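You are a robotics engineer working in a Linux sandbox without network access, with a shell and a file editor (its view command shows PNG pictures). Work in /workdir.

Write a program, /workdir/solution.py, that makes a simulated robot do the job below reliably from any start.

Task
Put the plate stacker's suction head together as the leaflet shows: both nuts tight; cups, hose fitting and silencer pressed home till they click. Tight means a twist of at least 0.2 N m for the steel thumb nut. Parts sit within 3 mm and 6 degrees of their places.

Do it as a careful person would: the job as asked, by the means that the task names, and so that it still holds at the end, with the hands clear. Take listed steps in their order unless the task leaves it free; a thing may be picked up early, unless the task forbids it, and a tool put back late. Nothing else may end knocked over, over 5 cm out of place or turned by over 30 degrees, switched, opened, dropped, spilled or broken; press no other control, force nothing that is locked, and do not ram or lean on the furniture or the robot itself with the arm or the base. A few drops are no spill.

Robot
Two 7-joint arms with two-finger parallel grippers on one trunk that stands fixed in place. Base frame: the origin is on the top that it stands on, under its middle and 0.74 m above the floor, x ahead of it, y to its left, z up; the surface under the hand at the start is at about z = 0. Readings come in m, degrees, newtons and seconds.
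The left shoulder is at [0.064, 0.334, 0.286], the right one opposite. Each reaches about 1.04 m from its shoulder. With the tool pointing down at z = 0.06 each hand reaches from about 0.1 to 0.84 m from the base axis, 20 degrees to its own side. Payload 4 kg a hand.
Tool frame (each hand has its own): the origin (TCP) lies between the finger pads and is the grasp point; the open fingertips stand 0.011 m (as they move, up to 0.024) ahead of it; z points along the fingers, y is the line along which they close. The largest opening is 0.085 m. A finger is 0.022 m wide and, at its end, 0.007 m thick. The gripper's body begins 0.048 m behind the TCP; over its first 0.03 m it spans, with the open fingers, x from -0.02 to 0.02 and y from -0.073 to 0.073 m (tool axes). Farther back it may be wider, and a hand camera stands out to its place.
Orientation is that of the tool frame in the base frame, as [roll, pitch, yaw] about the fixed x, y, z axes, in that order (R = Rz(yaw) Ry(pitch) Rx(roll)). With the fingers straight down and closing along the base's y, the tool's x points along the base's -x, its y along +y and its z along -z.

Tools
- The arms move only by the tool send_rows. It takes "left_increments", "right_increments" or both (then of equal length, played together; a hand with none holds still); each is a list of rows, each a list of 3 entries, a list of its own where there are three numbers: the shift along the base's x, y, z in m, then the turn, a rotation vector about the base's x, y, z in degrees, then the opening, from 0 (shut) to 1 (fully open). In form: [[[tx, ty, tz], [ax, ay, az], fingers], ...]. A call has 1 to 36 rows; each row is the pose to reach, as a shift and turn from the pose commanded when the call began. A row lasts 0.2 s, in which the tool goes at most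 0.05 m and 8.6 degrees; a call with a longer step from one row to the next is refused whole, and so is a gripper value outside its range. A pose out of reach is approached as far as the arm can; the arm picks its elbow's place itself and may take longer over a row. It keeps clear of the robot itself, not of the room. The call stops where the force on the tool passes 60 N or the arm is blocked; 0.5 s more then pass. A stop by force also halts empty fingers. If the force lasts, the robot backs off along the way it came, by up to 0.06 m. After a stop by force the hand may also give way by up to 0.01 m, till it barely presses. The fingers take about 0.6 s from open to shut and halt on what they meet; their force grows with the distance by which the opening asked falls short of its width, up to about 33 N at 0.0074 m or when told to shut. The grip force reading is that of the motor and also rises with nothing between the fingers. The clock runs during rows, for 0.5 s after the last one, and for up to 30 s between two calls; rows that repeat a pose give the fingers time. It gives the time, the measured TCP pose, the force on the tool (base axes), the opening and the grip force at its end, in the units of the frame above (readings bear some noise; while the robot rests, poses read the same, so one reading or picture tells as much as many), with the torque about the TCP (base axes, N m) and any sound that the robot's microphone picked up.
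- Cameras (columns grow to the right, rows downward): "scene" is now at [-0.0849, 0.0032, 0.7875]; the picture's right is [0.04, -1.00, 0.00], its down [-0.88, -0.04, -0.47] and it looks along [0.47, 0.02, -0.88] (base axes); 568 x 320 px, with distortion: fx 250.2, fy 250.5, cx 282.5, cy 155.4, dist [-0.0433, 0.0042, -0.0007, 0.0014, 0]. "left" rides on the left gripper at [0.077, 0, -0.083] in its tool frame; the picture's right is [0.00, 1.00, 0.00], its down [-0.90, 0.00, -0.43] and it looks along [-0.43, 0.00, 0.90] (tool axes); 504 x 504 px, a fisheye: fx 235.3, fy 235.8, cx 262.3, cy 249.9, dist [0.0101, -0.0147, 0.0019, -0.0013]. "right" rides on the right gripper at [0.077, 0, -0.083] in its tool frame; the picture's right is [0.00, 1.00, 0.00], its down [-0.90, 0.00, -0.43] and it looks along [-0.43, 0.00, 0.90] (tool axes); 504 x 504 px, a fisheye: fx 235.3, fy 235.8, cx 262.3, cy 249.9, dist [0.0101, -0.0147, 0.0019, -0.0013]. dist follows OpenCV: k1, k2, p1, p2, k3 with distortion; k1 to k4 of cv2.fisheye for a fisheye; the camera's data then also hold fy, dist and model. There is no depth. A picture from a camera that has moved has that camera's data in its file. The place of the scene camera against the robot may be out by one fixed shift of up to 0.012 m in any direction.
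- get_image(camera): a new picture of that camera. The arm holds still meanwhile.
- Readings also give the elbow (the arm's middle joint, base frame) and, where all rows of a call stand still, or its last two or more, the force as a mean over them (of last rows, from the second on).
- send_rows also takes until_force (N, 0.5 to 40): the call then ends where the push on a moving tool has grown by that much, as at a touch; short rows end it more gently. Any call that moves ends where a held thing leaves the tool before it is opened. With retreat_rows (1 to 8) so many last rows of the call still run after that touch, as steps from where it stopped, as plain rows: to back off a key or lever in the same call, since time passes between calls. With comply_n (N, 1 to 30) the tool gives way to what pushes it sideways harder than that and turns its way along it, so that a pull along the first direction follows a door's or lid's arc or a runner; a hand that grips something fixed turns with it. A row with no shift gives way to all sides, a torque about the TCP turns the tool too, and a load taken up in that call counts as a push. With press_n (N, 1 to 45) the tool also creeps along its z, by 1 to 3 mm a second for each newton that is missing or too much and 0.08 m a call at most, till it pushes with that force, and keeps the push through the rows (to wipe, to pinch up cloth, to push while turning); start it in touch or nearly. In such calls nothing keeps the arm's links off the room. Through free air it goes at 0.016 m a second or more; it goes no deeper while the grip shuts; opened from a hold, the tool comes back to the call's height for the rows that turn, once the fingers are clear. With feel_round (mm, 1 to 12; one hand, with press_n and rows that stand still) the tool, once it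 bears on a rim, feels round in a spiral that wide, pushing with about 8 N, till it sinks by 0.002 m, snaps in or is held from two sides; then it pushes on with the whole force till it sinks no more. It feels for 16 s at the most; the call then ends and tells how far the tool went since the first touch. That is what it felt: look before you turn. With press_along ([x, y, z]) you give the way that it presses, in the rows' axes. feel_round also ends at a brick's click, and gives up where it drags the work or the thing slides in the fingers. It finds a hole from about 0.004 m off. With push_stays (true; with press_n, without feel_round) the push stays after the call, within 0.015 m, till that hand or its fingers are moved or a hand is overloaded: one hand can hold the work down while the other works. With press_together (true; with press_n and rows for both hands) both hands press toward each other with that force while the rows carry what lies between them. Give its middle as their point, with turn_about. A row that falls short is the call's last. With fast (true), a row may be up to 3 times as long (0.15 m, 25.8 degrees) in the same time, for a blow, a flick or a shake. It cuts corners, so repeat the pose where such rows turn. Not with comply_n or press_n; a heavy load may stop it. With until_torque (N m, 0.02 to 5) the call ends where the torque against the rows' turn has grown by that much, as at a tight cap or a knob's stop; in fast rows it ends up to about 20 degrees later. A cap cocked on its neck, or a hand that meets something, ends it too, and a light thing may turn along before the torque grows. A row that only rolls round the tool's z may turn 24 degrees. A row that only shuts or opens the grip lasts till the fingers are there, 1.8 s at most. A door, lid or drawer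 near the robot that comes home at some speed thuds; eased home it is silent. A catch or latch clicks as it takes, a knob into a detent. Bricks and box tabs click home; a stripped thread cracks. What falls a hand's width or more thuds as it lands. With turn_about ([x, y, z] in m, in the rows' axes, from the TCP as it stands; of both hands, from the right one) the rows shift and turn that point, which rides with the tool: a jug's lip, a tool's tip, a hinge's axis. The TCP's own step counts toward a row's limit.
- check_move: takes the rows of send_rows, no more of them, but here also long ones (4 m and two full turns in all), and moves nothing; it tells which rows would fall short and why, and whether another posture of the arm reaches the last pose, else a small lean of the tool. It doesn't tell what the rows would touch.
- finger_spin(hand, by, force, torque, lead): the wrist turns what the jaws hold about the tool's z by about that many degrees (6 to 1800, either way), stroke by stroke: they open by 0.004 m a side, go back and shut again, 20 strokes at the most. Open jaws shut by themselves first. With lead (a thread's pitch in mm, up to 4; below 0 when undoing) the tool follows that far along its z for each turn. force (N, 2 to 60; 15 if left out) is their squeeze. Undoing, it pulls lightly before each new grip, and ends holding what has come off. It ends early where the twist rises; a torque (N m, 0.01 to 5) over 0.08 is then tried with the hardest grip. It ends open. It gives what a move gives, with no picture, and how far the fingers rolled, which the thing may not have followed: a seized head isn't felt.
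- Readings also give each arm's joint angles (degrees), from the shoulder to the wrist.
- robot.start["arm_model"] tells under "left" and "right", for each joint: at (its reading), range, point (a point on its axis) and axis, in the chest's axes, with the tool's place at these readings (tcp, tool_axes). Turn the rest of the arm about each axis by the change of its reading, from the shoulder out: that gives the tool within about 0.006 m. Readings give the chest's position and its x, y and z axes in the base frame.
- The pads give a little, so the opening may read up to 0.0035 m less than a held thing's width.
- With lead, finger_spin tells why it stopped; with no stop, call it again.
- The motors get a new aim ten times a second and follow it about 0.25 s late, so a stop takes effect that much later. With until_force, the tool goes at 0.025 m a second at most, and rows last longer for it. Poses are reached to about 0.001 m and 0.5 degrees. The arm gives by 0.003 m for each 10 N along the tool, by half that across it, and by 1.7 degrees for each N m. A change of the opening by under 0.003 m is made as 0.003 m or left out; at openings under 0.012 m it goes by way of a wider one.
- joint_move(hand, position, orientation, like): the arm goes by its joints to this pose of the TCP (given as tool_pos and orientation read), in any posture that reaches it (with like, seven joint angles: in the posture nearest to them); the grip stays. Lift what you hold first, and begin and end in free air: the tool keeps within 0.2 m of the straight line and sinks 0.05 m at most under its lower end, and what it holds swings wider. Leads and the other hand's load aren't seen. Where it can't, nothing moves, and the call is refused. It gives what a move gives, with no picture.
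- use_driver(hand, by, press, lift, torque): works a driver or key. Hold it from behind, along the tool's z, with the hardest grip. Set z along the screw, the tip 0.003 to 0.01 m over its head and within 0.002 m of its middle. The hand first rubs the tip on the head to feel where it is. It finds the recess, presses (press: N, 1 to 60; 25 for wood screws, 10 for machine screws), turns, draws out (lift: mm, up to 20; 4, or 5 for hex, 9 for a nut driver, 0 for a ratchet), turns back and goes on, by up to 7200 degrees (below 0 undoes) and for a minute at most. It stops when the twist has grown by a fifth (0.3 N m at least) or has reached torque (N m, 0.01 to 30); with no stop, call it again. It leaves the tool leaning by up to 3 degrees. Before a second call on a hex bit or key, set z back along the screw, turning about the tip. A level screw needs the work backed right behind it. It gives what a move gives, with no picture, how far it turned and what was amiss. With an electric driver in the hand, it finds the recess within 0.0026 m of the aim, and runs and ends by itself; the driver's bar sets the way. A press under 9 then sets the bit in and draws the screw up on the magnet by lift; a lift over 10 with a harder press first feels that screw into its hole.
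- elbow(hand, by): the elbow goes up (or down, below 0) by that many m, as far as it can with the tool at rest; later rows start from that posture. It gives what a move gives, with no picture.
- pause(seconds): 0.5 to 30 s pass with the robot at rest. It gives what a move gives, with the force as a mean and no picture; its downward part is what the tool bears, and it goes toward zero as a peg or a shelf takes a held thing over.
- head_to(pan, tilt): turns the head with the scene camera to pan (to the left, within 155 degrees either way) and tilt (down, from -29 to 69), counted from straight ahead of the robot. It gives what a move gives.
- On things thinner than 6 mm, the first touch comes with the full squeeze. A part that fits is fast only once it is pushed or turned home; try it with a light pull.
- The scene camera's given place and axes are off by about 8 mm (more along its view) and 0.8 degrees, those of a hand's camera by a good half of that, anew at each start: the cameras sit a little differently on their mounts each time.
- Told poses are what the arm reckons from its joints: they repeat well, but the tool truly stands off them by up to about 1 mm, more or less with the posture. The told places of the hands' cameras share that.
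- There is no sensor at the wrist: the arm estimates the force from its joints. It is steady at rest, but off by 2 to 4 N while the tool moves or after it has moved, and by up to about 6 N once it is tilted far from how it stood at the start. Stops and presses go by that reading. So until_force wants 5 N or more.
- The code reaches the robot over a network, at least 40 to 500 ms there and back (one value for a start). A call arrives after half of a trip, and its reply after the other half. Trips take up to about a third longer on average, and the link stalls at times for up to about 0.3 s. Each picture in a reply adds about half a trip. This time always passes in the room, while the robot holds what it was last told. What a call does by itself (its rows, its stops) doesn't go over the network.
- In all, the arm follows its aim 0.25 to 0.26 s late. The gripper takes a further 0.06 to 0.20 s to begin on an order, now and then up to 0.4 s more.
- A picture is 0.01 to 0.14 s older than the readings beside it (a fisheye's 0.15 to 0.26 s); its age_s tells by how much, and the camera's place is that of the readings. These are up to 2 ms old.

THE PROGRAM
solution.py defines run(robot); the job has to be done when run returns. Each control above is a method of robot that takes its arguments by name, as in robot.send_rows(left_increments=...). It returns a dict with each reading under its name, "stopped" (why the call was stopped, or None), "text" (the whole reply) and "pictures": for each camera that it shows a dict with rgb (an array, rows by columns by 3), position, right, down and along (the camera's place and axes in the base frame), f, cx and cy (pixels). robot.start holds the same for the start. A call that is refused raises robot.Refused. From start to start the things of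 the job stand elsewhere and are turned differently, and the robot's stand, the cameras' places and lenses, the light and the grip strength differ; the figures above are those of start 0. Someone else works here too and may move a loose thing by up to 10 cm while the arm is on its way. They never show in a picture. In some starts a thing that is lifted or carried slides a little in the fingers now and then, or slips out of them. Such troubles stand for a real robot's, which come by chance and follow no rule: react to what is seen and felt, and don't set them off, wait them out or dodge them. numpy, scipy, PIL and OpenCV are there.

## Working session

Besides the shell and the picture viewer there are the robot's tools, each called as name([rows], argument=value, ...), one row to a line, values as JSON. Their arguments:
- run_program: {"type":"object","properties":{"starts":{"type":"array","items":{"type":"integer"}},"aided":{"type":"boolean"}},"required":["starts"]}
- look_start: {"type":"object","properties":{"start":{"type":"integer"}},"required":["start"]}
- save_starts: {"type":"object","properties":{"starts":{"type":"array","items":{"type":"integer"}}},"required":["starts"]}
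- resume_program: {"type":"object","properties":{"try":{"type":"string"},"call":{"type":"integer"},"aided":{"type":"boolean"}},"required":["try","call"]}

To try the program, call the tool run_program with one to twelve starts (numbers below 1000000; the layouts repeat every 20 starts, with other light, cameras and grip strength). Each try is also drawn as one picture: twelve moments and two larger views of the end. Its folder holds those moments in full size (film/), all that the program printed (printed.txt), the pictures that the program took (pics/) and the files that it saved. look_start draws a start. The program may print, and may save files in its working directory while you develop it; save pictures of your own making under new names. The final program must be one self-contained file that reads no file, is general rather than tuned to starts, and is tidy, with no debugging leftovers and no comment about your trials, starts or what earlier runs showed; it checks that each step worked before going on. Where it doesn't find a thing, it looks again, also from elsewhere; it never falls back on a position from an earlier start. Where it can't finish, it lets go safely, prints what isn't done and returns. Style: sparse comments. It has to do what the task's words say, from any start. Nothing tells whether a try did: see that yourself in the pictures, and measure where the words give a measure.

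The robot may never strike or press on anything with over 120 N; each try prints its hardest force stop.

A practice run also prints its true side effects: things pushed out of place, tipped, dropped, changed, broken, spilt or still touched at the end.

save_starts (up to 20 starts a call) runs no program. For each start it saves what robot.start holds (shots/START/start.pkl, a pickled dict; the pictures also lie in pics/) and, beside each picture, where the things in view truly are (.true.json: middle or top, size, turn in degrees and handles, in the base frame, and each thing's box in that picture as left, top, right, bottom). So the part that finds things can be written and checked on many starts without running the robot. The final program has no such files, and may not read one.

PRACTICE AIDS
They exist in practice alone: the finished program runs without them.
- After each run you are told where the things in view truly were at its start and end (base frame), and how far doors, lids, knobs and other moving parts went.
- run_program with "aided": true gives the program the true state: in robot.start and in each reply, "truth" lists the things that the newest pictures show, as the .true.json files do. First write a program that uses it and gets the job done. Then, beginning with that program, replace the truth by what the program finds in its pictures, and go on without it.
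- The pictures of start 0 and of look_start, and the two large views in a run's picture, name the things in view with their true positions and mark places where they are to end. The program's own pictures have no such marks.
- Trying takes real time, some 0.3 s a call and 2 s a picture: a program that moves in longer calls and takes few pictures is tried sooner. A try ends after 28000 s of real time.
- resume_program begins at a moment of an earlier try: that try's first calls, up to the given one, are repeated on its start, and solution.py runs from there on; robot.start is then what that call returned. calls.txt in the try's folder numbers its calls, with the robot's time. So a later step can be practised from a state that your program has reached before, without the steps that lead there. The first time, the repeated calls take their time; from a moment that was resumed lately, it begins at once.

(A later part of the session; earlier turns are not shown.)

```bash
cd /workdir; cat src/e3_sight.py
```

```text
# ---------------------------------------------------------------- finding parts

# Per skin: weight, mean and spread of log brightness, log red/green and log blue/green, all relative to the table.
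LOOKS = {
    TABLE: [(3.0, (0, 0, 0), (0.08, 0.016, 0.022))],
    SHADE: [(0.4, (-0.35, 0.005, -0.01), (0.2, 0.025, 0.04))],
    STEEL: [(0.6, (-0.1, -0.085, 0.19), (0.42, 0.03, 0.05)), (0.4, (-0.55, -0.02, 0.05), (0.28, 0.035, 0.07))],
    DARK: [(1.0, (-0.95, -0.06, 0.16), (0.35, 0.04, 0.08)), (0.3, (-1.8, 0, 0.05), (0.5, 0.1, 0.2))],
    PLEATS: [(0.5, (-0.2, -0.03, 0.08), (0.3, 0.022, 0.04))],
    BRASS: [(0.6, (-0.3, 0.14, -0.7), (0.35, 0.06, 0.22)), (0.4, (-1.1, 0.24, -1.0), (0.5, 0.13, 0.38))],
    BRONZE: [(0.5, (-0.5, 0.22, -0.3), (0.3, 0.07, 0.11))],
    BLUE: [(1.0, (-0.55, -0.55, 0.68), (0.4, 0.16, 0.16))],
    RED: [(1.0, (-0.65, 0.74, -0.4), (0.45, 0.16, 0.22))],
}
MAY_SHOW = [(TABLE, SHADE, 1), (STEEL, SHADE, 1), (STEEL, DARK, 0.6), (STEEL, PLEATS, 0.5), (DARK, STEEL, 0.3),
            (PLEATS, SHADE, 0.5), (PLEATS, STEEL, 0.3), (BRASS, BRONZE, 0.4), (BRONZE, BRASS, 0.2)]
PASSES_FOR = {TABLE: [TABLE], STEEL: [STEEL, DARK, BLUE, PLEATS, TABLE], BLUE: [BLUE, DARK], DARK: [DARK, STEEL],
              PLEATS: [PLEATS, STEEL, DARK], BRASS: [BRASS, BRONZE, DARK], BRONZE: [BRONZE, BRASS],
              RED: [RED, BRONZE, DARK], HOLE: [STEEL, DARK, BLUE, PLEATS, TABLE],
              PAPER: list(range(SHADE)), OTHER: list(range(SHADE))}
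RANGE = 0.4


def grown(mask, by):
    return cv2.dilate(mask.astype(np.uint8), cv2.getStructuringElement(cv2.MORPH_ELLIPSE, (2 * by + 1,) * 2)) > 0


def backdrop(view, shapes):
    """Per pixel the distance to the nearest of the shapes, its skin, and whether that is a raised level top."""
    h, w = view.rgb.shape[:2]
    uv = np.stack(np.meshgrid(np.arange(0.5, w, 2), np.arange(0.5, h, 2)), -1)
    rays = view.rays(uv)
    depth, skin = np.full(uv.shape[:2], 9.0, np.float32), np.full(uv.shape[:2], OTHER, np.uint8)
    for shape in shapes + view.robot:
        away, size = shape.pose.p - view.cam.p, np.linalg.norm(shape.half)
        i = np.nonzero(rays @ away > (np.sqrt(away @ away - size ** 2) if away @ away > size ** 2 else -np.inf))
        far = shape.hit(view.cam.p, rays[i])
        skin[i] = np.where(far < depth[i], shape.skin, skin[i])
        depth[i] = np.minimum(far, depth[i])
    skin[~view.inside(uv, 3)], depth[~view.inside(uv, 3)] = OTHER, 0
    height = np.float32(view.cam.p[2] + depth * rays[..., 2])
    level = np.uint8((cv2.morphologyEx(height, cv2.MORPH_GRADIENT, np.ones((3, 3))) < 5e-5) & (height > 0.01))
    return [cv2.resize(layer, (w, h), interpolation=cv2.INTER_NEAREST) for layer in (depth, skin, level)]


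def bare_tops(view, tops):
    """How likely each pixel of the steel tops shows nothing but the top, whose shine changes smoothly; nan elsewhere."""
    light, bare = np.log(view.rgb + 4).mean(-1), np.full(tops.shape, np.nan, np.float32)
    _, labels, stats, _ = cv2.connectedComponentsWithStats(np.uint8(tops))
    for label in 1 + np.flatnonzero(stats[1:, 4] > 800):
        at = np.nonzero(labels == label)
        y, x = ((axis - axis.mean()) / 100 for axis in at)
        terms = np.column_stack([x ** a * y ** b for a in range(4) for b in range(4 - a)])
        off = light[at] - np.median(light[at])
        for scale in (0.3, 0.15, 0.08, 0.05):
            weighted = terms.T / (1 + (off / scale) ** 2) ** 2
            off = light[at] - terms @ np.linalg.solve(weighted @ terms + 0.01 * np.eye(10), weighted @ light[at])
        bare[at] = np.maximum(np.exp(-0.5 * (off / 0.08) ** 2), 0.5 * np.exp(-0.5 * (off / 0.28) ** 2) * (off < 0))
    return bare


def skin_odds(view, table):
    """How likely each pixel shows each skin, with the light taken from the table around it."""
    log = np.log(view.rgb + 4)
    colour = np.dstack([log.mean(-1), log[..., 0] - log[..., 1], log[..., 2] - log[..., 1]])
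    colour -= np.median(colour[table], 0)
    plain = np.float32(table & (np.abs(colour) < (0.45, 0.04, 0.055)).all(-1))[..., None]
    small = cv2.resize(np.dstack([colour * plain, plain]), (63, 63), interpolation=cv2.INTER_AREA)
    light = cv2.resize(cv2.GaussianBlur(small, (0, 0), 2.5), colour.shape[1::-1])
    colour -= light[..., :3] / (light[..., 3:] + 0.02)

    def density(weight, mean, spread):
        return weight / np.prod(spread) * np.exp(-0.5 * (((colour - np.float32(mean)) / np.float32(spread)) ** 2).sum(-1))

    odds = np.array([sum(density(*look) for look in LOOKS[skin]) for skin in sorted(LOOKS)], np.float32)
    odds /= odds.sum(0) + 0.02
    mixed = odds.copy()
    for skin, look, share in MAY_SHOW:
        mixed[skin] += share * odds[look]
    return mixed[:SHADE]


def appraise(view, shapes, keen=False):
    """Notes in the view how much each pixel speaks for each skin and against what the shapes would show there.

    A keen look also notices steel on steel tops, but shadows there with it.
    """
    view.depth, skin, level = backdrop(view, shapes)
    table = (skin == TABLE) & (view.depth < 0.6)
    odds = skin_odds(view, table if table.sum() > 500 else skin < PAPER)
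    near = {s: grown(skin == s, 7 if s == OTHER else 2) for s in PASSES_FOR}
    passes = np.zeros(odds.shape, bool)
    for s, mask in near.items():
        passes[PASSES_FOR[s]] |= mask
    passes[[STEEL, DARK, PLEATS]] |= near[BLUE] & near[TABLE]
    bare = bare_tops(view, (level > 0) & np.isin(skin, (STEEL, DARK)) & ~near[OTHER] & keen)
    expected = np.where(passes, odds, 0).max(0) * np.nan_to_num(bare, nan=1)
    odds[[STEEL, DARK, PLEATS]] *= 1 - 0.7 * np.nan_to_num(bare) ** 2
    view.gain = np.float16(np.log(odds + 0.05) - np.log(expected + 0.05))
    view.gain[:, skin >= PAPER] = 0
    view.table = np.float16(odds[TABLE])
    return view


def paint(view, kind, pose):
    """The pixels that the part would cover in the picture, and their skins."""
    uv = view.project(pose(kind.pieces))
    corner = np.floor(uv.min((0, 1))).astype(int)
    w, h = np.ceil(uv.max((0, 1))).astype(int) - corner + 1
    patch = np.zeros((h, w), np.uint8)
    eye = pose.local(view.cam.p)[2]
    for i in np.argsort([-abs((a[1] + b[1]) / 2 - eye) for a, b, _ in kind.sections]):
        cv2.fillConvexPoly(patch, cv2.convexHull(np.int32((uv[i] - corner) * 16)), kind.sections[i][2], shift=4)
    rows, columns = np.nonzero(patch)
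    return rows + corner[1], columns + corner[0], patch[rows, columns]


def evidence(view, kind, pose, shifts, taken=None):
    """The gain of each pixel of the part for each shift of it; nan where it is hidden."""
    middle = pose(kind.length / 2 * EZ)
    rows, columns, skins = paint(view, kind, pose)
    thin = 1 + len(rows) // 500
    du, dv = np.int32(np.round(view.project(middle + shifts) - view.project(middle))).T
    h, w = view.depth.shape
    at = np.clip(rows[::thin] + dv[:, None], 0, h - 1), np.clip(columns[::thin] + du[:, None], 0, w - 1)
    gain = np.float32(view.gain[skins[::thin], at[0], at[1]])
    hidden = view.depth[at] < np.linalg.norm(middle - view.cam.p) - 0.6 * np.abs(kind.pieces).max() - 0.005
    return np.where(hidden if taken is None else hidden | taken[at], np.nan, gain), thin


def support(views, kind, pose, shifts, taken):
    total = np.zeros(len(shifts))
    for view in views:
        gain, thin = evidence(view, kind, pose, shifts, taken.get(view))
        total += np.nansum(gain, 1) * thin
    return total


def verdict(view, part):
    """Whether the part shows where it is believed to be: its mean gain, or None where the view cannot tell."""
    if not watching([view], part.middle):
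        return None
    gain = evidence(view, part.kind, part.pose, grid(0.002, 0.001))[0]
    gain = gain[np.nansum(gain, 1).argmax()]
    telling = np.abs(np.nan_to_num(gain)) > 0.5
    return float(gain[telling].mean()) if telling.mean() > 0.4 else None


def watching(views, point):
    found = []
    for view in views:
        uv, far = view.project(point), np.linalg.norm(point - view.cam.p)
        if far < RANGE and view.inside(uv, 15) and view.depth[int(uv[1]), int(uv[0])] > far - 0.02:
            found.append(view)
    return found


def witnesses(views, part):
    """The newest view, and the three nearest of the others that show something at the part's place."""
    near = sorted(watching(views[1:], part.middle), key=lambda view: np.linalg.norm(view.cam.p - part.middle))
    return views[:1] + list(itertools.islice((view for view in near if (verdict(view, part) or 0) > -1), 3))


def covered(view, parts):
    mask = np.zeros(view.depth.shape, bool)
    for part in parts:
        if view.inside(view.project(part.middle), -80):
            rows, columns, _ = paint(view, part.kind, part.pose)
            mask[np.clip(rows, 0, mask.shape[0] - 1), np.clip(columns, 0, mask.shape[1] - 1)] = True
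    return mask


def blobs(view, parts):
    """Patches that neither the station nor a known part accounts for: their ray, area and share of each skin."""
    odd = (view.gain[1:].max(0) > 1.5) & ~grown(covered(view, parts), 3) & (view.depth < RANGE)
    odd = cv2.morphologyEx(np.uint8(odd), cv2.MORPH_CLOSE, np.ones((3, 3), np.uint8))
    odd = cv2.morphologyEx(odd, cv2.MORPH_OPEN, np.ones((3, 3), np.uint8))
    _, labels, stats, centres = cv2.connectedComponentsWithStats(odd)
    for i in 1 + np.argsort(-stats[1:, 4]):
        mask = labels == i
        area = stats[i, 4] * (np.median(view.depth[mask]) / view.f[0]) ** 2
        if area > 1.1e-4:
            yield view.rays(centres[i]), area, np.bincount(view.gain[1:, mask].argmax(0) + 1, minlength=8) / mask.sum()


def levels(fixtures, point):
    """Heights of the tops under and next to a point."""
    rays = unit(np.array([(x, y, -1) for x in (-0.004, 0, 0.004) for y in (-0.004, 0, 0.004)]))
    tops = 2 + np.min([s.hit(np.r_[point[:2], 2], rays) for s in fixtures if s.skin < PAPER], 0) * rays[:, 2]
    return {round(z, 3) for z in tops if -0.01 < z < 0.12}


def rests_along(view, ray, kinds, fixtures, taken):
    """Resting parts that may account for what the view shows along the ray: a few of each sort, the best first."""
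    def at_height(z):
        return view.cam.p + ray * (z - view.cam.p[2]) / min(ray[2], -0.1)

    floors = [z for z in set().union(*(levels(fixtures, at_height(z)) for z in np.arange(0.01, 0.13, 0.019)))
              if z in levels(fixtures, at_height(z + 0.012))]
    guesses, kept, counts = [], [], collections.Counter()
    for kind in kinds:
        shifts = grid(0.07, 0.005) if kind is PLATE else grid(0.014, 0.002)
        for rest, z in itertools.product(kind.rests(), floors + [PLATE_REST.p[2]] * (kind is PLATE)):
            pose = rest.shifted(at_height(z + rest(kind.length / 2 * EZ)[2]) * (1, 1, 0) + z * EZ)
            total = support([view], kind, pose, shifts, taken)
            guesses.append((total.max(), Part(kind, pose.shifted(shifts[total.argmax()]))))
    guesses.sort(key=lambda guess: -guess[0])
    for total, part in guesses:
        sort = part.kind, round(part.pose.axis[2])
        counts[sort] += 1
        if counts[sort] <= 4 and total > 0.3 * guesses[0][0]:
            kept.append(part)
    return kept


def identify(views, ray, kinds, fixtures, others):
    """The resting part that best accounts for what the first view shows along the ray; kinds holds their odds."""
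    taken = {views[0]: covered(views[0], others)}
    guesses = rests_along(views[0], ray, kinds, fixtures, taken)
    if not guesses:
        return None
    views = witnesses(views, guesses[0])
    taken.update({view: covered(view, others) for view in views[1:]})
    part = max(guesses, key=lambda part: score(views, part, taken) * kinds[part.kind] * (1 if part.upright else 0.9))
    part.range = min(np.linalg.norm(view.cam.p - part.middle) for view in views) if len(views) > 2 else RANGE
    return part if part.kind not in GREY or any(sharpness(view, part) > 0.55 for view in views) else None


def scrutinise(views, suspect, kinds, fixtures, others):
    """The part, at rest or leaning, that views from several sides show at the suspect's place, if there is one."""
    taken = {view: covered(view, others) for view in views}
    shapes = fixtures + [shape for other in others for shape in other.shapes()]
    guesses = [suspect] + rests_along(views[0], unit(suspect.middle - views[0].cam.p), kinds, fixtures, taken)
    guesses.sort(key=lambda part: -settle(views, part, taken))
    for kind in {part.kind for part in guesses}:
        guesses += unrested(views, next(part for part in guesses if part.kind is kind), taken)
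    merits = {}
    for part in guesses:
        share = refine(views, part, shapes)
        points = part.surface(0.004)
        gaps = np.min([s.distance(points) + s.pad for s in shapes if s.skin != PAPER], 0)
        sunk = min(np.max([gaps] + [-s.distance(points) for s in fixtures if s.skin == HOLE], 0).min() + 0.0015, 0)
        colour = support(views, part.kind, part.pose, np.zeros((1, 3)), taken)[0]
        area = sum(len(paint(view, part.kind, part.pose)[0]) for view in views)
        if share + min(colour / area, 0.8) / 2 > 0.76 and sunk > -0.004:
            merits[part] = colour * share * np.exp(sunk / 0.006) * (0.88 if part.askew else 1)
    return max(merits, key=merits.get, default=None)


def unrested(views, part, taken):
    """The part at the heights and leans that the views back best, whatever may hold it there."""
    kind, ray = part.kind, unit(part.middle - views[0].cam.p)
    along = [ray * (z - part.middle[2]) / ray[2] for z in np.arange(0.005, 0.135, 0.005)]
    shifts = (grid(0.004, 0.004)[:, None] + along).reshape(-1, 3)
    limit = np.radians(40 if kind is PLATE else 180)
    poses = [part.moved(np.r_[0, 0, 0, part.pose.R @ v]) for v in grid(limit, limit / 8) if np.linalg.norm(v) < 1.01 * limit]
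    totals = np.array([support(views, kind, pose, shifts, taken) for pose in poses])
    found = []
    for i in np.argsort(-totals.max(1)):
        if len(found) < 3 and all(angle(poses[i].axis, other.pose.axis) > 50 for other in found):
            found.append(Part(kind, poses[i].shifted(shifts[totals[i].argmax()])))
    for part, (turned, step) in itertools.product(found, ((8, 0.002), (4, 0.001), (2, 0.001), (2, 0.001))):
        shifts = grid(2 * step, step, np.arange(-2, 3) * step)
        turns = grid(1, 1, (-1, 0, 1) if kind is PLATE else (0,)) * np.radians(turned) * (0.5 if kind is PLATE else 1)
        poses = [part.moved(np.r_[0, 0, 0, part.pose.R @ v]) for v in turns]
        totals = np.array([support(views, kind, pose, shifts, taken) for pose in poses])
        i, k = np.unravel_index(totals.argmax(), totals.shape)
        part.pose, part.askew = poses[i].shifted(shifts[k]), True
    return found


def settle(views, part, taken):
    """Shifts and turns the part on its support to where the views back it best."""
    for reach, yaws in ((0.006, (0,)), (0.002, (0, -7, 7)), (0.001, (0, -3, 3))):
        shifts = grid(reach, 0.001)
        level = abs(part.pose.axis[2]) > 0.99 and part.kind is not PLATE
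        turns = np.radians(yaws[:1 if level else 3]) * (0.3 if part.kind is PLATE else 1)
        poses = [part.moved(np.r_[0, 0, 0, 0, 0, yaw]) for yaw in turns]
        totals = np.array([support(views, part.kind, pose, shifts, taken) for pose in poses])
        i, k = np.unravel_index(totals.argmax(), totals.shape)
        part.pose = poses[i].shifted(shifts[k])
    return totals.max()


def sharpness(view, part):
    """How much of the part's outline lies on edges of the picture, from 0 to 1."""
    points, tangents = part_edges(view, part.kind, part.pose, [])
    if len(points) < 10:
        return 0.5
    steps = view.steps(*view.normals(part.pose(points), tangents @ part.pose.R.T), np.array([-0.7, 0, 0.7])).max(1)
    return float((steps / (steps + 8)).mean())


def score(views, part, taken):
    return settle(views, part, taken) * np.mean([sharpness(view, part) for view in views]) ** 3


def likely_kinds(area, shares):
    kinds = [BUSH, SILENCER] * int(shares[BRASS] + shares[BRONZE] > 0.25) + [CUP] * int(shares[RED] > 0.25)
    kinds += [FITTING] * int(shares[BLUE] > 0.15) + GREY * int(shares[[STEEL, DARK, PLEATS]].sum() > 0.6 and area < 0.0025)
    return kinds + [PLATE] * int(area > 0.0016 and shares[[STEEL, DARK]].sum() > 0.7)


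def part_edges(view, kind, pose, shapes):
    points, tangents = kind.edges(pose.local(view.cam.p))
    seen = view.in_sight(pose(points), shapes) & view.in_sight(pose(points), [s.placed(pose) for s in kind.core], 0.0004)
    return points[seen], tangents[seen]


def refine(views, part, shapes, spread=None, reaches=(3, 2, 1.5)):
    """Fits the part's outline to the views; all but the first may be off by a little. Returns the share that fits."""
    def place(v, i):
        return part.moved(v).shifted(v[3 + 3 * i:6 + 3 * i] * (i > 0)), views[i].cam

    if spread is None:
        spread = np.r_[0.002, 0.002, 0.002 if part.askew else 0.0005, np.radians([4 if part.askew else 0.4] * 2 + [4])]
    spread = np.r_[spread, [0.0005] * 3 * (len(views) - 1)]
    v, share = fit_edges(views, place, lambda v, i: part_edges(views[i], part.kind, place(v, i)[0], shapes),
                         np.zeros(len(spread)), spread, reaches)
    part.pose = part.moved(v)
    return share


def measure(views, part, others, shapes):
    views = witnesses(views, part)
    if not part.askew and not part.racked:
        settle(views, part, {view: covered(view, others) for view in views})
    return refine(views[:3], part, shapes)


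def shows_at(view, part, shapes):
    """Whether the part's outline shows in the picture at its height, give or take a little."""
    trial = Part(part.kind, part.pose)
    share = refine([view], trial, shapes, np.r_[0.0007, 0.0007, 0.002, np.radians([1, 1, 0.3])], (2.5, 1.5))
    return share > 0.45 and np.linalg.norm(trial.middle - part.middle) < max(0.0022, 0.05 * part.kind.size)


def perched(view, station, shapes):
    """The plate, if it lies on the stems. Over the fixture only its outline tells, not its colour."""
    pose = station * Pose(STEM_TOP * EZ, about_z(90))
    shifts = grid(0.036, 0.002, (0, -0.005, -0.01, -0.015))
    part = Part(PLATE, match_outline(view, pose, PLATE.edges(EZ), shifts, range(-14, 15, 2)), True)
    part.askew = True
    return [part] if refine([view], part, shapes, reaches=(5, 3, 2, 1.5)) > 0.7 else []


def bar_offset(view, station, shapes):
    """How far the bar shows from where it is reckoned to be; this takes out the error of the arm's posture."""
    visible = station_edges(view, station, bar_outline(), shapes)
    v, share = fit_edges([view], lambda v, i: (station.shifted(v), view.cam), lambda v, i: visible, np.zeros(3),
                         [0.001] * 3, (2.5, 1.5))
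    return v if share > 0.5 and len(visible[0]) > 40 else np.zeros(3)


def find_leaflet(views, station):
    """The middle of the leaflet's lower edge: there is table in front of it and beside it, but not on it."""
    slope = turn(np.radians(30) * EY)
    edge = [(0, y, 0.004) for y in np.linspace(-0.2, 0.2, 21)]
    sides = np.array([(0, y, z) for y in (-0.21, 0.21) for z in np.linspace(0.01, 0.08, 8)])
    inner = np.vstack([np.add(edge, 0.004 * EZ), sides * (1, 0.975, 1)]) @ slope.T
    outer = np.vstack([np.add(edge, -0.008 * EX), (sides * (1, 1.025, 1)) @ slope.T])
    pose, best = station * Pose((0.24, 0, 0)), 0.0
    for shifts, yaws in ((grid(0.12, 0.008), range(-16, 17, 2)), (grid(0.008, 0.002), (-1, -0.5, 0, 0.5, 1))):
        scores = np.zeros((len(yaws), len(shifts)))
        for view, (i, yaw) in itertools.product(views, enumerate(yaws)):
            turned = Pose(pose.p, about_z(yaw) @ pose.R)
            table = np.float32(view.table) * (view.depth > 0.12) * (view.depth < 2)
            clear = np.float32(view.depth > 0.12)
            a, b = (view.project(turned(points) + shifts[:, None]) for points in (outer, inner))
            scores[i] += ((sample(table, a) - sample(table, b)) * sample(clear, a) * sample(clear, b)).sum(1)
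        i, k = np.unravel_index(scores.argmax(), scores.shape)
        pose, best = Pose(pose.p + shifts[k], about_z(yaws[i]) @ pose.R), scores.max()
    return pose if best > 25 else None
```

```bash
cd /workdir; cat src/f_arm.py src/g_cell.py
```

```text
# ---------------------------------------------------------------- one arm

class Arm:
    """Poses are in the frame of the measured station; bias leads from the arm's own readings to it.

    held is the part in the hand, with its pose in the tool's frame.
    """

    def __init__(self, robot, side):
        self.robot, self.side = robot, side
        self.chain = Chain(robot.start['arm_model'][side], np.array(robot.start['chest position']))
        self.outward = np.sign(self.chain.foot[1]) * self.chain.signs[0]
        self.bias = np.zeros(3)
        self.read(robot.start)
        self.aim, self.grip = self.told, 1.0
        self.mount = Pose(CAMERA_AT, (self.told.inv() * camera_pose(robot.start['pictures'][side])).R)
        self.held, self.parked, self.snapped = None, False, False

    def read(self, reply):
        def of(name):
            return reply[f'{self.side}_{name}']
        self.reply = reply
        self.told = Pose(of('tool_pos'), Rotation.from_euler('xyz', of('orientation'), degrees=True).as_matrix())
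        self.q = np.radians(of('joint angles'))
        self.width = of('grip_width')

    @property
    def pose(self):
        return self.told.shifted(self.bias)

    @property
    def goal(self):
        return self.aim.shifted(self.bias)

    def call(self, control, aim, **arguments):
        try:
            reply = getattr(self.robot, control)(**arguments)
        except self.robot.Refused as refusal:
            raise Refusal(f'{control} was refused: {refusal}') from None
        self.read(reply)
        self.parked = False
        self.snapped |= 'snap' in str(reply.get('heard'))
        astray = aim is None or reply['stopped'] or any('out of reach' in key for key in reply)
        self.aim = self.told if astray else aim
        if self.held and (self.width < 0.004 or 'left the tool' in str(reply['stopped'])):
            self.held = None
            raise Trouble('it slipped out of the fingers')
        return reply

    def rows(self, goal, step):
        shift, twist = goal.p - self.goal.p, np.degrees(rotvec(goal.R @ self.aim.R.T))
        n = int(np.clip(np.ceil(max(np.linalg.norm(shift) / step, np.linalg.norm(twist) / 6)), 1, 30))
        return [[(shift * k / n).tolist(), (twist * k / n).tolist(), self.grip] for k in range(1, n + 1)]

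    def line(self, goal, step=0.025, hold=0, **options):
        rows = self.rows(goal, step)
        aim = None if 'press_n' in options else goal.shifted(-self.bias)
        return self.call('send_rows', aim, **{f'{self.side}_increments': rows + rows[-1:] * hold}, **options)

    def descend(self, goal, force=8, step=0.003):
        """Goes on till it bears on something; returns how far above the goal that was."""
        self.line(goal, step, until_force=force)
        return self.pose.p[2] - goal.p[2]

    def press(self, force):
        return self.line(self.goal, hold=4, press_n=force, press_along=[0, 0, -1])

    def rise(self, height):
        return self.line(self.goal.shifted(height * EZ), 0.012)

    def set_width(self, width):
        self.grip = float(np.clip(width / 0.085, 0, 1))
        return self.line(self.goal)

    def swing(self, q):
        pose = self.chain.pose(q)
        orientation = Rotation.from_matrix(pose.R).as_euler('xyz', degrees=True)
        return self.call('joint_move', pose, hand=self.side, position=pose.p.tolist(), orientation=orientation.tolist(),
                         like=np.degrees(q).tolist())

    def column(self):
        return rod(self.chain.foot * (1, 1, 0), self.chain.foot + 0.175 * EZ, 0.047, pad=0.004)

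    def upright(self):
        """The room that the upper arm takes when it is parked."""
        return rod(self.chain.foot + 0.1 * EZ, self.chain.foot + 0.56 * EZ, 0.062)

    def shapes(self):
        points = self.chain.forward(self.q[None])[0][0]
        return [self.column(), rod(points[1], points[3], 0.058), rod(points[3], points[5], 0.055),
                rod(points[5], self.pose((0, 0, -0.1)), 0.048), block((-40, 100), (-75, 75), (-170, 24)).placed(self.pose)]

    def spheres(self, width=None):
        points, radii = gripper_spheres(self.width if width is None else width)
        extra = self.held.surface(0.012) if self.held else np.zeros((0, 3))
        return np.vstack([points, extra]), np.r_[radii, np.zeros(len(extra))]


# ---------------------------------------------------------------- moving about the station

SWIVELS = (0, 25, -25, 50, -50, 75, -75)


def stack(poses):
    return np.array([pose.p for pose in poses]), np.array([pose.R for pose in poses])


def spread_out(points, p, R):
    return points @ R.transpose(0, 2, 1) + p[:, None]


def apart(point, places):
    return all(np.linalg.norm(point - place) > 0.015 for place in places)


def between(a, b, step, joints=7):
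    return np.linspace(a, b, int(np.abs(b - a)[:joints].max() / step) + 2)


class Cell:
    """Both arms, what stands around them, and moves that keep clear of it."""

    def __init__(self, robot):
        self.robot = robot
        self.arms = [Arm(robot, 'left'), Arm(robot, 'right')]
        self.station = self.plate = None
        self.fixtures = POST + UNSEEN
        self.leaflet, self.shadow = [], []
        self.parts, self.views = [], []
        self.failed, self.cleared, self.viewpoints = [], [], []

    def other(self, arm):
        return self.arms[arm is self.arms[0]]

    def scenery(self, but=()):
        parts = [shape for part in self.parts if part not in but for shape in part.shapes()]
        return self.fixtures + self.leaflet + self.shadow + parts

    def obstacles(self, arm, but=()):
        rival = self.other(arm)
        return self.scenery(but) + [rival.column(), rival.upright()]

    def loose(self, kind=None):
        return [part for part in self.parts if not part.fixed and kind in (None, part.kind)]

    def unlisted(self, kind, sure=False):
        """How many parts of the kind are not listed, or not listed as sure."""
        return STOCK[kind] - sum(part.kind is kind and (part.sure or not sure) for part in self.parts)

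    def is_new(self, part):
        return apart(part.middle, self.cleared) and all(
            shape.distance(part.middle) > (0.3 * part.kind.size if other.kind is part.kind else 0.002)
            for other in self.parts for shape in other.shapes())

    def observe(self, view):
        """Brings the list of loose parts up to date with a new picture."""
        appraise(view, self.scenery(self.loose()))
        self.views = [view] + self.views[:19]
        for part in self.loose():
            gain = verdict(view, part)
            far = np.linalg.norm(part.middle - view.cam.p) / part.range
            if gain is not None and (gain < -1.2 if part.sure else gain < -0.3 or far < (1.1 if gain < 0.8 else 0.9)):
                self.parts.remove(part)
                if gain > -1.5:
                    self.recognise(unit(part.middle - view.cam.p), ALIKE[part.kind])
        for ray, area, shares in blobs(view, self.loose()):
            self.recognise(ray, likely_kinds(area, shares))

    def recognise(self, ray, kinds):
        odds = {kind: 1 if self.unlisted(kind) > 0 else 0.5 for kind in kinds if self.unlisted(kind, sure=True) > 0}
        part = identify(self.views, ray, odds, self.scenery(self.loose()), self.loose())
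        if part and (verdict(self.views[0], part) or 0) > 0.8 and self.is_new(part):
            self.parts.append(part)

    def limb_gap(self, arm, q, shapes):
        points = arm.chain.forward(q)[0]
        return clearance(shapes + [BEHIND_POST], *limb_spheres(points), enough=0.06)

    def postures(self, arm, poses, rises, near=None):
        """For each pose the best joint angles at the last of the rises above it, and their cost."""
        chain, (p, R) = arm.chain, stack(poses)
        q, good = chain.postures(p, R, SWIVELS)
        n = q.shape[1]
        q, good, p, R = q.reshape(-1, 7), good.ravel(), np.repeat(p, n, 0), np.repeat(R, n, 0)
        good &= q[:, 0] * arm.outward > np.radians(-80)
        cost = np.where(good, 0.5 * np.abs(q[:, 2]) + 0.15 * np.abs(q[:, 4]) + 0.3 * (q[:, 5] < 0), np.inf)
        shapes = self.fixtures + self.leaflet + [self.other(arm).column(), self.other(arm).upright()]
        for rise in (0, *rises):
            i = np.flatnonzero(np.isfinite(cost) & (chain.margins(q).min(1) > 0))
            if not len(i):
                return q[::n], np.full(len(poses), np.inf)
            q[i], reached = chain.track(q[i], p[i] + rise * EZ, R[i])
            margin, gap = chain.margins(q[i]), self.limb_gap(arm, q[i], shapes)
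            penalty = (np.maximum(1 - margin / (25, 15, 25, 10, 25, 15, 25), 0) ** 2).sum(1) + (0.06 - gap) * 10
            good = reached & (margin > (6, 6, 6, 1.5, 6, 4, 6)).all(1) & (gap > 0.01)
            cost, before = np.full(len(q), np.inf), cost
            cost[i] = np.where(good, before[i] + penalty / (1 + len(rises)), np.inf)
        cost += 0.12 * np.abs(q - (arm.q if near is None else near)).max(1)
        best = cost.reshape(-1, n).argmin(1) + n * np.arange(len(poses))
        return q[best], cost[best]

    def gaps(self, arm, q):
        """How far the arm and its load stay from all else in each of the postures."""
        points, _, R = arm.chain.forward(q)
        shapes = self.scenery() + self.other(arm).shapes()
        local, radii = arm.spheres()
        hand = clearance(shapes + [arm.column()], spread_out(local, points[:, -1], R), radii)
        return np.minimum(hand, self.limb_gap(arm, q, shapes))

    def detours(self, arm, q):
        """Postures around q through which a way may lead: higher up, tucked in and swung aside."""
        chain, rises = arm.chain, np.array([0.05, 0.12, 0.22])[:, None]
        pose = chain.pose(q)
        higher = chain.track(np.tile(q, (3, 1)), pose.p + rises * EZ, np.tile(pose.R, (3, 1, 1)), 6)[0]
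        tucked = np.r_[q[0], np.radians([-5, 0, 95, 0, 90]), q[6]]
        swung = [p + np.radians([pan, 0, 0, 0, 0, 0, 0]) for p in (*higher, tucked) for pan in (0, 20, -20, 50, -50)]
        swung = np.clip(swung, chain.low + 0.04, chain.high - 0.04)
        return swung[self.gaps(arm, swung) > 0.012]

    def waypoints(self, arm, goal):
        """The shortest clear way to a posture, in pieces that the robot will not bend much."""
        nodes = np.vstack([arm.q, goal, self.detours(arm, arm.q), self.detours(arm, goal)])
        lengths = np.linalg.norm((nodes[:, None] - nodes) * (1, 1, 1, 1, 0.5, 0.5, 0.3), axis=-1) + 0.2
        needs = np.minimum(self.gaps(arm, nodes) - 0.002, 0.02)

        @functools.cache
        def clear(i, k):
            return self.gaps(arm, between(nodes[i], nodes[k], 0.04)).min() >= min(needs[i], max(needs[k], 0))

        while True:
            before, way = dijkstra(lengths, indices=0, return_predecessors=True)[1], [1]
            if before[1] < 0:
                raise Trouble(f'there is no clear way for the {arm.side} arm')
            while way[0]:
                way.insert(0, before[way[0]])
            blocked = next((leg for leg in zip(way, way[1:]) if not clear(*leg)), None)
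            if not blocked:
                return [q for i, k in zip(way, way[1:]) for q in between(nodes[i], nodes[k], 1.1, 6)[1:]]
            lengths[blocked] = np.inf

    def travel(self, arm, goal):
        """Goes by the joints to a posture in free air, after the other arm has made way."""
        if not self.other(arm).parked:
            self.park(self.other(arm))
        self.follow(arm, goal)

    def follow(self, arm, goal):
        """Where the robot refuses a joint move, a piece of the same way is gone in rows."""
        for _ in range(10):
            try:
                for q in self.waypoints(arm, goal):
                    if arm.swing(q)['stopped']:
                        raise Trouble(arm.reply['stopped'])
                return
            except Refusal:
                far = np.abs(q - arm.q).max()
                if arm.line(arm.chain.pose(arm.q + (q - arm.q) * min(1, 0.3 / far)), 0.015)['stopped']:
                    raise Trouble(arm.reply['stopped']) from None
                if far < 0.3 and np.allclose(q, goal):
                    return
        raise Trouble(f'the {arm.side} arm does not get there')

    def park(self, arm):
        self.follow(arm, np.r_[np.radians([85 * arm.outward, 0, 0, 100, 0, 80]), np.clip(arm.q[6], -2.6, 2.6)])
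        arm.parked = True

    def look(self, arm):
        """A picture from the arm's camera at rest."""
        picture = self.robot.get_image(camera=arm.side)['pictures'][arm.side]
        own = [s.placed(arm.pose) for s in sum(gripper_shapes(arm.width), [])]
        body = own + [arm.column()] + self.other(arm).shapes()
        return View(picture, arm.pose * arm.mount, arm.pose, arm.width, body)

    def vantage(self, arm, point, distance, avoid, slant):
        """A posture from which the camera sees the point at that slant, and not from the places to avoid."""
        poses, costs = [], []
        for yaw, tilt, aside in itertools.product(range(0, 360, 30), (-25, -10, 5, 20), (0.0, 0.35)):
            R = attitude(yaw, tilt)
            ray = R @ turn(aside * EY) @ arm.mount.axis
            poses.append(Pose(point - distance * ray - R @ arm.mount.p, R))
            same = sum(max(0.0, 1 - angle(ray, point - place) / (30 + slant)) for place in avoid)
            costs.append(((angle(ray, -EZ) - slant) / (40 - slant / 2)) ** 2 + 0.3 * aside + abs(tilt) / 150 + 2 * same)
        p, R = stack(poses)
        shapes = self.obstacles(arm) + [arm.column()]
        local, radii = arm.spheres(0.085)
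        free = clearance(shapes, spread_out(local, p, R), radii) > 0.02
        back = unit(p + R @ arm.mount.p - point)
        blocked = sum(np.any([s.hit(point + 0.02 * d + 0.012 * EZ, back) < distance for s in self.fixtures + shapes[-6:]], 0)
                      for d in (EX, -EX, EY, -EY))
        q, cost = self.postures(arm, poses, ())
        cost = np.where(free, cost + costs + 0.4 * blocked, np.inf)
        return q[cost.argmin()], cost.min()

    def look_at(self, point, distance, avoid=(), slant=0):
        options = [(*self.vantage(arm, point, distance, avoid, slant), arm) for arm in self.arms if not arm.held]
        for q, cost, arm in sorted(options, key=lambda option: option[1] + 0.5 * option[2].parked):
            if np.isfinite(cost):
                with contextlib.suppress(Trouble):
                    self.travel(arm, q)
                    if arm.width < 0.08:
                        arm.set_width(0.085)
                    return self.look(arm)
        return None

    def find_station(self):
        """Finds the blue fixture plate roughly with the scene camera."""
        self.park(self.arms[1])
        self.park(self.arms[0])
        for pan in (None, 0, 35, -35):
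            if pan is not None:
                self.robot.head_to(pan=pan, tilt=62)
            picture = self.robot.get_image(camera='scene')['pictures']['scene']
            pose = rough_station(View(picture, camera_pose(picture)))
            if pose:
                return self.set_station(pose)
        raise Trouble('the fixture was not found')

    def set_station(self, pose):
        self.station = pose
        self.fixtures = POST + [s.placed(pose) for s in FIXTURES]
        self.leaflet = leaflet_shapes(pose * Pose((0.24, 0, 0)), spare=0.04)

    def calibrate(self, arm, first):
        """Measures from turned views of the bar how the camera sits on the hand, and where the bar is for this arm."""
        views = []
        side = np.sign(arm.chain.foot[1])
        for yaw, y, z, tilt in ((0, 0.0, 0.13, 0), (90, 0.0, 0.15, 0), (180, 0.0, 0.13, 0), (150, 0.02, 0.17, -15)):
            poses = [self.station * Pose((0, y * side + dy, z), attitude(yaw * s, tilt))
                     for s in (1, -1) for dy in (0, -0.05 * side)]
            q, cost = self.postures(arm, poses, ())
            if np.isfinite(cost.min()):
                self.travel(arm, q[(cost + (0, 0.5, 0, 0.5)).argmin()])
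                arm.set_width(0.085)
                views.append(self.look(arm))
        if len(views) < 3:
            raise Trouble('the bar is out of reach')
        mount, bar, share = fit_mount(views, arm.mount, self.station)
        if share < 0.6:
            raise Trouble('the bar does not show as expected')
        arm.mount = mount
        if first:
            self.set_station(Pose(bar.p * (1, 1, 0), bar.R))
        arm.bias = arm.bias + self.station.p - bar.p
        for view in views:
            view.cam = view.tool.shifted(self.station.p - bar.p) * mount
        return views

    def locate_leaflet(self, views):
        """Till the leaflet's stand is found, the arms keep out of all the room behind the fixture."""
        for y in (0.15, -0.15, 0.0):
            leaflet = find_leaflet([appraise(view, self.fixtures) for view in views], self.station)
            if leaflet:
                self.leaflet = leaflet_shapes(leaflet)
                return
            views = views + list(filter(None, [self.look_at(self.station((0.15, y, 0)), 0.3)]))

    def survey(self):
        """Measures the station and lists the parts. Those that belong in a rack are confirmed before they are taken."""
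        self.find_station()
        views = [view for arm in self.arms for view in self.calibrate(arm, arm is self.arms[0])]
        self.locate_leaflet(views)
        self.parts = [Part(STEM, self.station * Pose(place), True) for place in STEM_RACK]
        self.plate = Part(PLATE, self.station * PLATE_REST, True)
        self.plate.fixed = True
        self.parts.append(self.plate)
        self.shadow = [PLATE_SHADOW.placed(self.station)]
        for view in views:
            self.observe(view)

    def examine(self, suspect):
        """Looks at a doubtful part from three sides and lists anew what is truly there."""
        views, place = [], suspect.middle
        for slant in (0, 45, 45):
            view = self.look_at(place, 0.2, self.viewpoints[-5:] if slant else (), slant)
            if view:
                views.append(appraise(view, self.scenery(self.loose()), keen=True))
                self.viewpoints.append(view.cam.p)
        self.views, self.parts = views + self.views, [part for part in self.parts if part is not suspect]
        kinds = [kind for kind in ALIKE[suspect.kind] if self.unlisted(kind) > 0] or [suspect.kind]
        part = views and scrutinise(views, suspect, kinds, self.scenery(self.loose()), self.loose())
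        if not part:
            self.cleared.append(place)
            return None
        part.sure = True
        self.parts.append(part)
        return part

    def scan(self, kind, point, distance, avoid=()):
        """Looks around the point for a missing part, and examines whatever might be one."""
        view = self.look_at(point, distance, avoid)
        if not view:
            return None
        racked = [Part(STEM, self.station * Pose(place), True) for place in STEM_RACK if kind is STEM]
        self.parts += [part for part in racked if self.is_new(part) and shows_at(view, part, self.scenery())]
        self.observe(view)
        fixtures, others = self.scenery(self.loose()), self.loose()
        for ray, area, shares in list(blobs(appraise(view, fixtures, keen=True), others)):
            if kind in likely_kinds(area, shares) and self.unlisted(kind) > 0:
                for suspect in rests_along(view, ray, [kind], fixtures, {view: covered(view, others)})[:1]:
                    if self.is_new(suspect) and ((verdict(view, suspect) or 0) > 0.5 or sharpness(view, suspect) > 0.55):
                        self.examine(suspect)
        for other in self.loose():
            doubtful = other.kind is not kind and not other.sure and (self.failed or self.unlisted(other.kind) < 0)
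            if doubtful and other.kind in ALIKE[kind] and self.unlisted(kind) > 0 and watching([view], other.middle):
                self.examine(other)
        return view

    def failures(self, part):
        return sum(np.linalg.norm((pose.p - part.middle)[:2]) < 0.05 for pose in self.failed)

    def candidates(self, kind, near):
        """The parts of a kind. When those listed run out, the table is searched twice over, from near outward."""
        spots = self.station([(x, y, 0) for x in (-0.3, -0.14, 0.0, 0.15, 0.3) for y in np.linspace(-0.5, 0.5, 6)])
        spots = sorted([near * (1, 1, 0), *spots], key=lambda spot: np.linalg.norm(spot - near))
        places, offered = collections.defaultdict(list), []
        for distance, (i, spot) in itertools.product((0.27, 0.22), enumerate(spots)):
            while fresh := [part for part in self.loose(kind) if apart(part.middle, offered)]:
                part = min(fresh, key=lambda part: self.failures(part) // 2 + np.linalg.norm(part.middle - self.station.p))
                offered.append(part.middle)
                yield part
            if self.unlisted(kind, sure=True) < 1:
                return
            view = self.scan(kind, spot, distance, places[i])
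            places[i] += [view.cam.p] if view else []
        self.cleared = []
```

```bash
cd /workdir; cat src/h_planner.py
```

```text
# ---------------------------------------------------------------- choosing how to take a part and set it down

HOVER = 0.05


class Stance:
    """One way to have the tool at a part: the part's pose, the tool's, the opening, and the posture above it."""

    def __init__(self, part, tool, opening, cost):
        self.part, self.tool, self.opening, self.cost, self.q = part, tool, opening, cost, None


class Plan:
    """Its aim is to seat the part, to stage it on the table or to drag it; onward is the cost of what remains."""

    def __init__(self, aim, arm, grasp, pick, place):
        self.aim, self.arm, self.grasp, self.pick, self.place, self.onward = aim, arm, grasp, pick, place, 20.0
        self.cost = grasp.cost + pick.cost + place.cost + 0.4 * arm.parked


def rolled(kind, pose):
    """The poses that a part's symmetry makes equal; on a lying part some have their y axis level."""
    if kind is not PLATE:
        y = unit(np.cross(EZ, pose.axis)) if abs(pose.axis[2]) < 0.97 else unit(np.cross(pose.axis, EX))
        pose = Pose(pose.p, np.column_stack([np.cross(y, pose.axis), y, pose.axis]))
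    return [pose * Pose(R=about_z(roll)) for roll in kind.rolls]


def verticals(poses):
    return np.array([np.r_[pose.R[2], pose.p[2]] for pose in poses]).reshape(-1, 4)


def leanings(ups, grasp):
    """The cost of the hand's lean for each of the part's verticals; inf where it leans too far or meets the table."""
    _, y, z = (ups[:, :3] @ grasp.tool.R).T
    low = (ups[:, :3] @ grasp.corners.T).min(1) + ups[:, 3]
    return np.where((z < -0.45) & (np.abs(y) < 0.3) & (low > 0.0009), 1.5 * (1 + z) + 4 * np.abs(y), np.inf)


def free_stances(grasp, poses, shapes, margins=(0.0,), shift=None):
    """Those of the part's poses at which the hand, open by a margin, can come down from above and go on by shift."""
    leans = leanings(verticals(poses), grasp)
    pairs, best = [(poses[i], poses[i] * grasp.tool) for i in np.flatnonzero(np.isfinite(leans))], {}
    way = [rise * EZ for rise in (0, 0.006, 0.016, 0.03, HOVER)]
    way += [] if shift is None else [*np.linspace(0.2 * shift, shift, 5), shift + 0.02 * EZ, shift + HOVER * EZ]
    for rank, margin in enumerate(margins if pairs else ()):
        opening = min(0.085, grasp.width + 2 * margin)
        local, radii = gripper_spheres(opening)
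        p, R = stack([tool for _, tool in pairs])
        points = spread_out(local, p, R)
        raised = [s for s in shapes if s.skin != TABLE]
        gaps = np.array([clearance(raised, points + offset, radii + 0.003 * (radii > 0.01), 0.012) for offset in way])
        for i in np.flatnonzero((gaps.min(0) > 0.0009) & ((points[..., 2] - radii).min(1) > 0.0007)):
            cost = 1.5 * (1 - min(gaps[1:, i].min() / 0.007, 1)) ** 2 + 0.4 * rank + leans[np.isfinite(leans)][i]
            if i not in best or cost < best[i].cost:
                best[i] = Stance(*pairs[i], opening, cost)
    return list(best.values())


def best_stance(cell, arm, stances, rise, near=None):
    if not stances:
        return None
    p, R = stack([s.tool for s in stances])
    local, radii = gripper_spheres(stances[0].opening)
    points = spread_out(local[radii > 0], p, R)
    columns = [a.column() for a in cell.arms] + [cell.other(arm).upright()]
    gaps = np.minimum(*(clearance(columns, points + up * EZ, radii[radii > 0]) for up in (0, rise)))
    q, cost = cell.postures(arm, [s.tool for s in stances], (rise / 2, rise), near)
    cost = np.where(gaps > 0.004, cost + [s.cost for s in stances] + 30 * (0.03 - gaps), np.inf)
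    for failed in cell.failed:
        cost += 1.5 * (np.linalg.norm(p - failed.p, axis=1) < 0.03) * ((R * failed.R).sum((1, 2)) > 2.7)
    i = cost.argmin()
    if not np.isfinite(cost[i]):
        return None
    chosen = Stance(stances[i].part, stances[i].tool, stances[i].opening, cost[i])
    chosen.q = q[i]
    return chosen


def best_hand(cell, stances):
    options = [(arm, stance) for arm in cell.arms for stance in [best_stance(cell, arm, stances, HOVER)] if stance]
    return min(options, key=lambda option: option[1].cost + option[0].parked, default=(None, None))


def free_spots(cell, part, toward):
    """Places on the table with room around them, the handiest first and well apart from each other."""
    room = part.kind.size + 0.06
    spots = cell.station(grid(0.45, 0.025))
    shapes = [s for s in cell.scenery([part]) if s.skin != TABLE] + [arm.column() for arm in cell.arms]
    gaps = clearance(shapes, spots[:, None] + 0.008 * EZ, enough=room)
    reach = np.array([np.abs(np.linalg.norm((spots - arm.chain.foot)[:, :2], axis=1) - 0.45) for arm in cell.arms])
    cost = 8 * (room - gaps) + np.maximum(reach - 0.12, 0).sum(0) + 0.5 * np.linalg.norm(spots - toward, axis=1)
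    cost[(gaps < room - 0.04) | (TABLE_TOP.distance(cell.station.local(spots) - 0.05 * EZ) > -0.049)] = np.inf
    while np.isfinite(cost.min()):
        spot = spots[cost.argmin()]
        cost[np.linalg.norm(spots - spot, axis=1) < 0.1] = np.inf
        yield spot


class Planner:
    """Ways to bring one part somewhere with one hand, from where it is or from any of the given poses."""

    def __init__(self, cell, part, poses=None):
        self.cell, self.part, self.kind, self.shapes = cell, part, part.kind, cell.scenery([part])
        self.starts = [start for pose in poses or [part.grounded] for start in rolled(part.kind, pose)]
        self.picks = functools.cache(self.picks)

    def picks(self, grasp):
        stances = free_stances(grasp, self.starts, self.shapes, (0.007, 0.004, 0.002))
        return [(arm, pick) for arm in self.cell.arms for pick in [best_stance(self.cell, arm, stances, HOVER)] if pick]

    def plan(self, aim, choices, goals, rise=HOVER):
        """The cheapest way to one of the goals, coming down from rise above it, with a few of each list of grasps."""
        ends, least, plans = [pose for goal in goals for pose in rolled(self.kind, goal)], {}, []
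        sides = verticals(self.starts), verticals(ends)
        for grasps in choices:
            costs = ((g, g.cost + sum(leanings(ups, g).min(initial=np.inf) for ups in sides)) for g in grasps)
            least.update(itertools.islice((entry for entry in costs if np.isfinite(entry[1])), 0, 5, 2))
        for grasp in sorted(least, key=least.get):
            if len(plans) > 9 or any(plan.cost < least[grasp] + 0.8 for plan in plans):
                break
            poses = [pose.shifted(grasp.short * EZ) for pose in ends]
            places = free_stances(grasp, poses, self.shapes, (0.003,)) if self.picks(grasp) else []
            for arm, pick in self.picks(grasp) if places else ():
                place = best_stance(self.cell, arm, places, rise, pick.q)
                plans += [Plan(aim, arm, grasp, pick, place)] if place else []
        return min(plans, key=lambda plan: plan.cost, default=None)

    def seating(self, seat):
        return self.plan('seat', self.kind.seating_grasps(), [self.cell.station * seat.pose], seat.rise)

    def setting_down(self, goals):
        return self.plan('stage', self.kind.staging_grasps(), goals)

    def staging(self, seat):
        """A plan that sets the part down on the table where and how it is best seated from, or else best turned from."""
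        spots = list(itertools.islice(free_spots(self.cell, self.part, self.cell.station(seat.pose.p)), 7))
        plans, (upright, lying) = [], self.kind.steady_rests()
        topples = self.part.pose.axis[2] < -0.7 and self.kind is not NUT
        let_go = [self.kind.tipped(rest) for rest in lying] if topples else lying
        for rests, goals in ((upright, upright), (lying, let_go)):
            anyhow = self.setting_down([goal.shifted(spot) for goal in goals for spot in spots[:3]])
            for spot in spots if anyhow else ():
                there = Planner(self.cell, self.part, [rest.shifted(spot) for rest in rests])
                onward = there.seating(seat)
                if not onward and rests is lying:
                    onward = there.setting_down([rest.shifted(spot) for rest in upright])
                if not onward:
                    continue
                i = np.argmax([rest.axis @ onward.pick.part.axis for rest in rests])
                plan = self.setting_down([goals[i].shifted(spot)])
                if plan:
                    plan.onward = onward.cost + 4 * (onward.aim == 'stage')
                    plans.append(plan)
                    if plan.onward < 4 or len(plans) > 2:
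                        return min(plans, key=lambda plan: plan.onward + 0.5 * plan.cost)
        if not anyhow and self.part.pose.axis[2] < -0.95:
            anyhow = self.setting_down([self.kind.resting(frame_of(-EZ)).shifted(spot) for spot in spots[:2]])
        return min(plans, key=lambda plan: plan.onward + 0.5 * plan.cost, default=anyhow)

    def graspable(self, shift):
        poses = [start.shifted(shift) for start in self.starts]
        grasps = (grasp for grasps in self.kind.staging_grasps() for grasp in grasps[:1])
        return any(free_stances(grasp, poses, self.shapes, (0.006,)) for grasp in grasps)

    def ways_out(self):
        """Level shifts that keep the part off everything, first those that leave the fingers room around it."""
        points = self.part.surface(0.005)
        shapes = [s for s in self.shapes if top_of(s) > points[:, 2].min() + 0.003]
        shapes += [arm.column() for arm in self.cell.arms]
        shifts = np.array([far * about_z(yaw) @ EX for far in (0.02, 0.04, 0.065, 0.1) for yaw in range(0, 360, 15)])
        gaps = np.array([clearance(shapes, points + share * shifts[:, None], enough=0.05) for share in np.linspace(0, 1, 11)])
        ends = self.cell.station.local(self.part.middle + shifts) * (1, 1, 0) - 0.04 * EZ
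        free = (gaps.min(0) > min(gaps[0, 0], 0) - 0.001) & (TABLE_TOP.distance(ends) < -0.039)
        ways = [shifts[i] for i in np.argsort(0.1 * np.linalg.norm(shifts, axis=1) - gaps[-1]) if free[i]]
        return [*itertools.islice(filter(self.graspable, ways), 8), *ways[:12]]

    def dragging(self):
        """A plan that draws the part into the open with the shut fingertips on its top."""
        body, axis, heights = self.part.shapes(), self.part.pose.axis, np.arange(0.003, self.kind.length, 0.005)
        up = axis * np.sign(axis[2]) if abs(axis[2]) > 0.8 else unit(EZ - axis[2] * axis)
        above = self.part.pose(heights[:, None] * EZ) + up
        tops = {tuple(np.round(p - (min(s.hit(p, -up) for s in body) - 0.0012) * up, 4)) for p in above}
        poses = [Pose(top, frame_of(up) @ about_z(yaw)) for top in tops for yaw in range(0, 360, 15)]
        for shift, tilt in itertools.product(self.ways_out(), (0, 25, -25, 45)):
            grasp = Grasp(tool_at(attitude(0, tilt), 0.0, 0.0, -11 * np.sign(tilt), 0), 0.0)
            stances = free_stances(grasp, [s.part for s in free_stances(grasp, poses, body)], self.shapes, shift=shift)
            for stance in stances:
                stance.cost += 30 * np.linalg.norm(stance.part.p - self.part.middle)
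            arm, pick = best_hand(self.cell, stances)
            if pick:
                place = Stance(self.part.pose.shifted(shift), pick.tool.shifted(shift), 0.0, 0.0)
                return Plan('drag', arm, grasp, pick, place)
        return None

    def best(self, seat):
        direct = self.seating(seat)
        staged = None if direct and direct.cost < 5.5 and not self.part.askew else self.staging(seat)
        if direct and not (staged and (self.part.askew or staged.onward + 1.2 < direct.cost)):
            return direct
        return staged or self.dragging()
```

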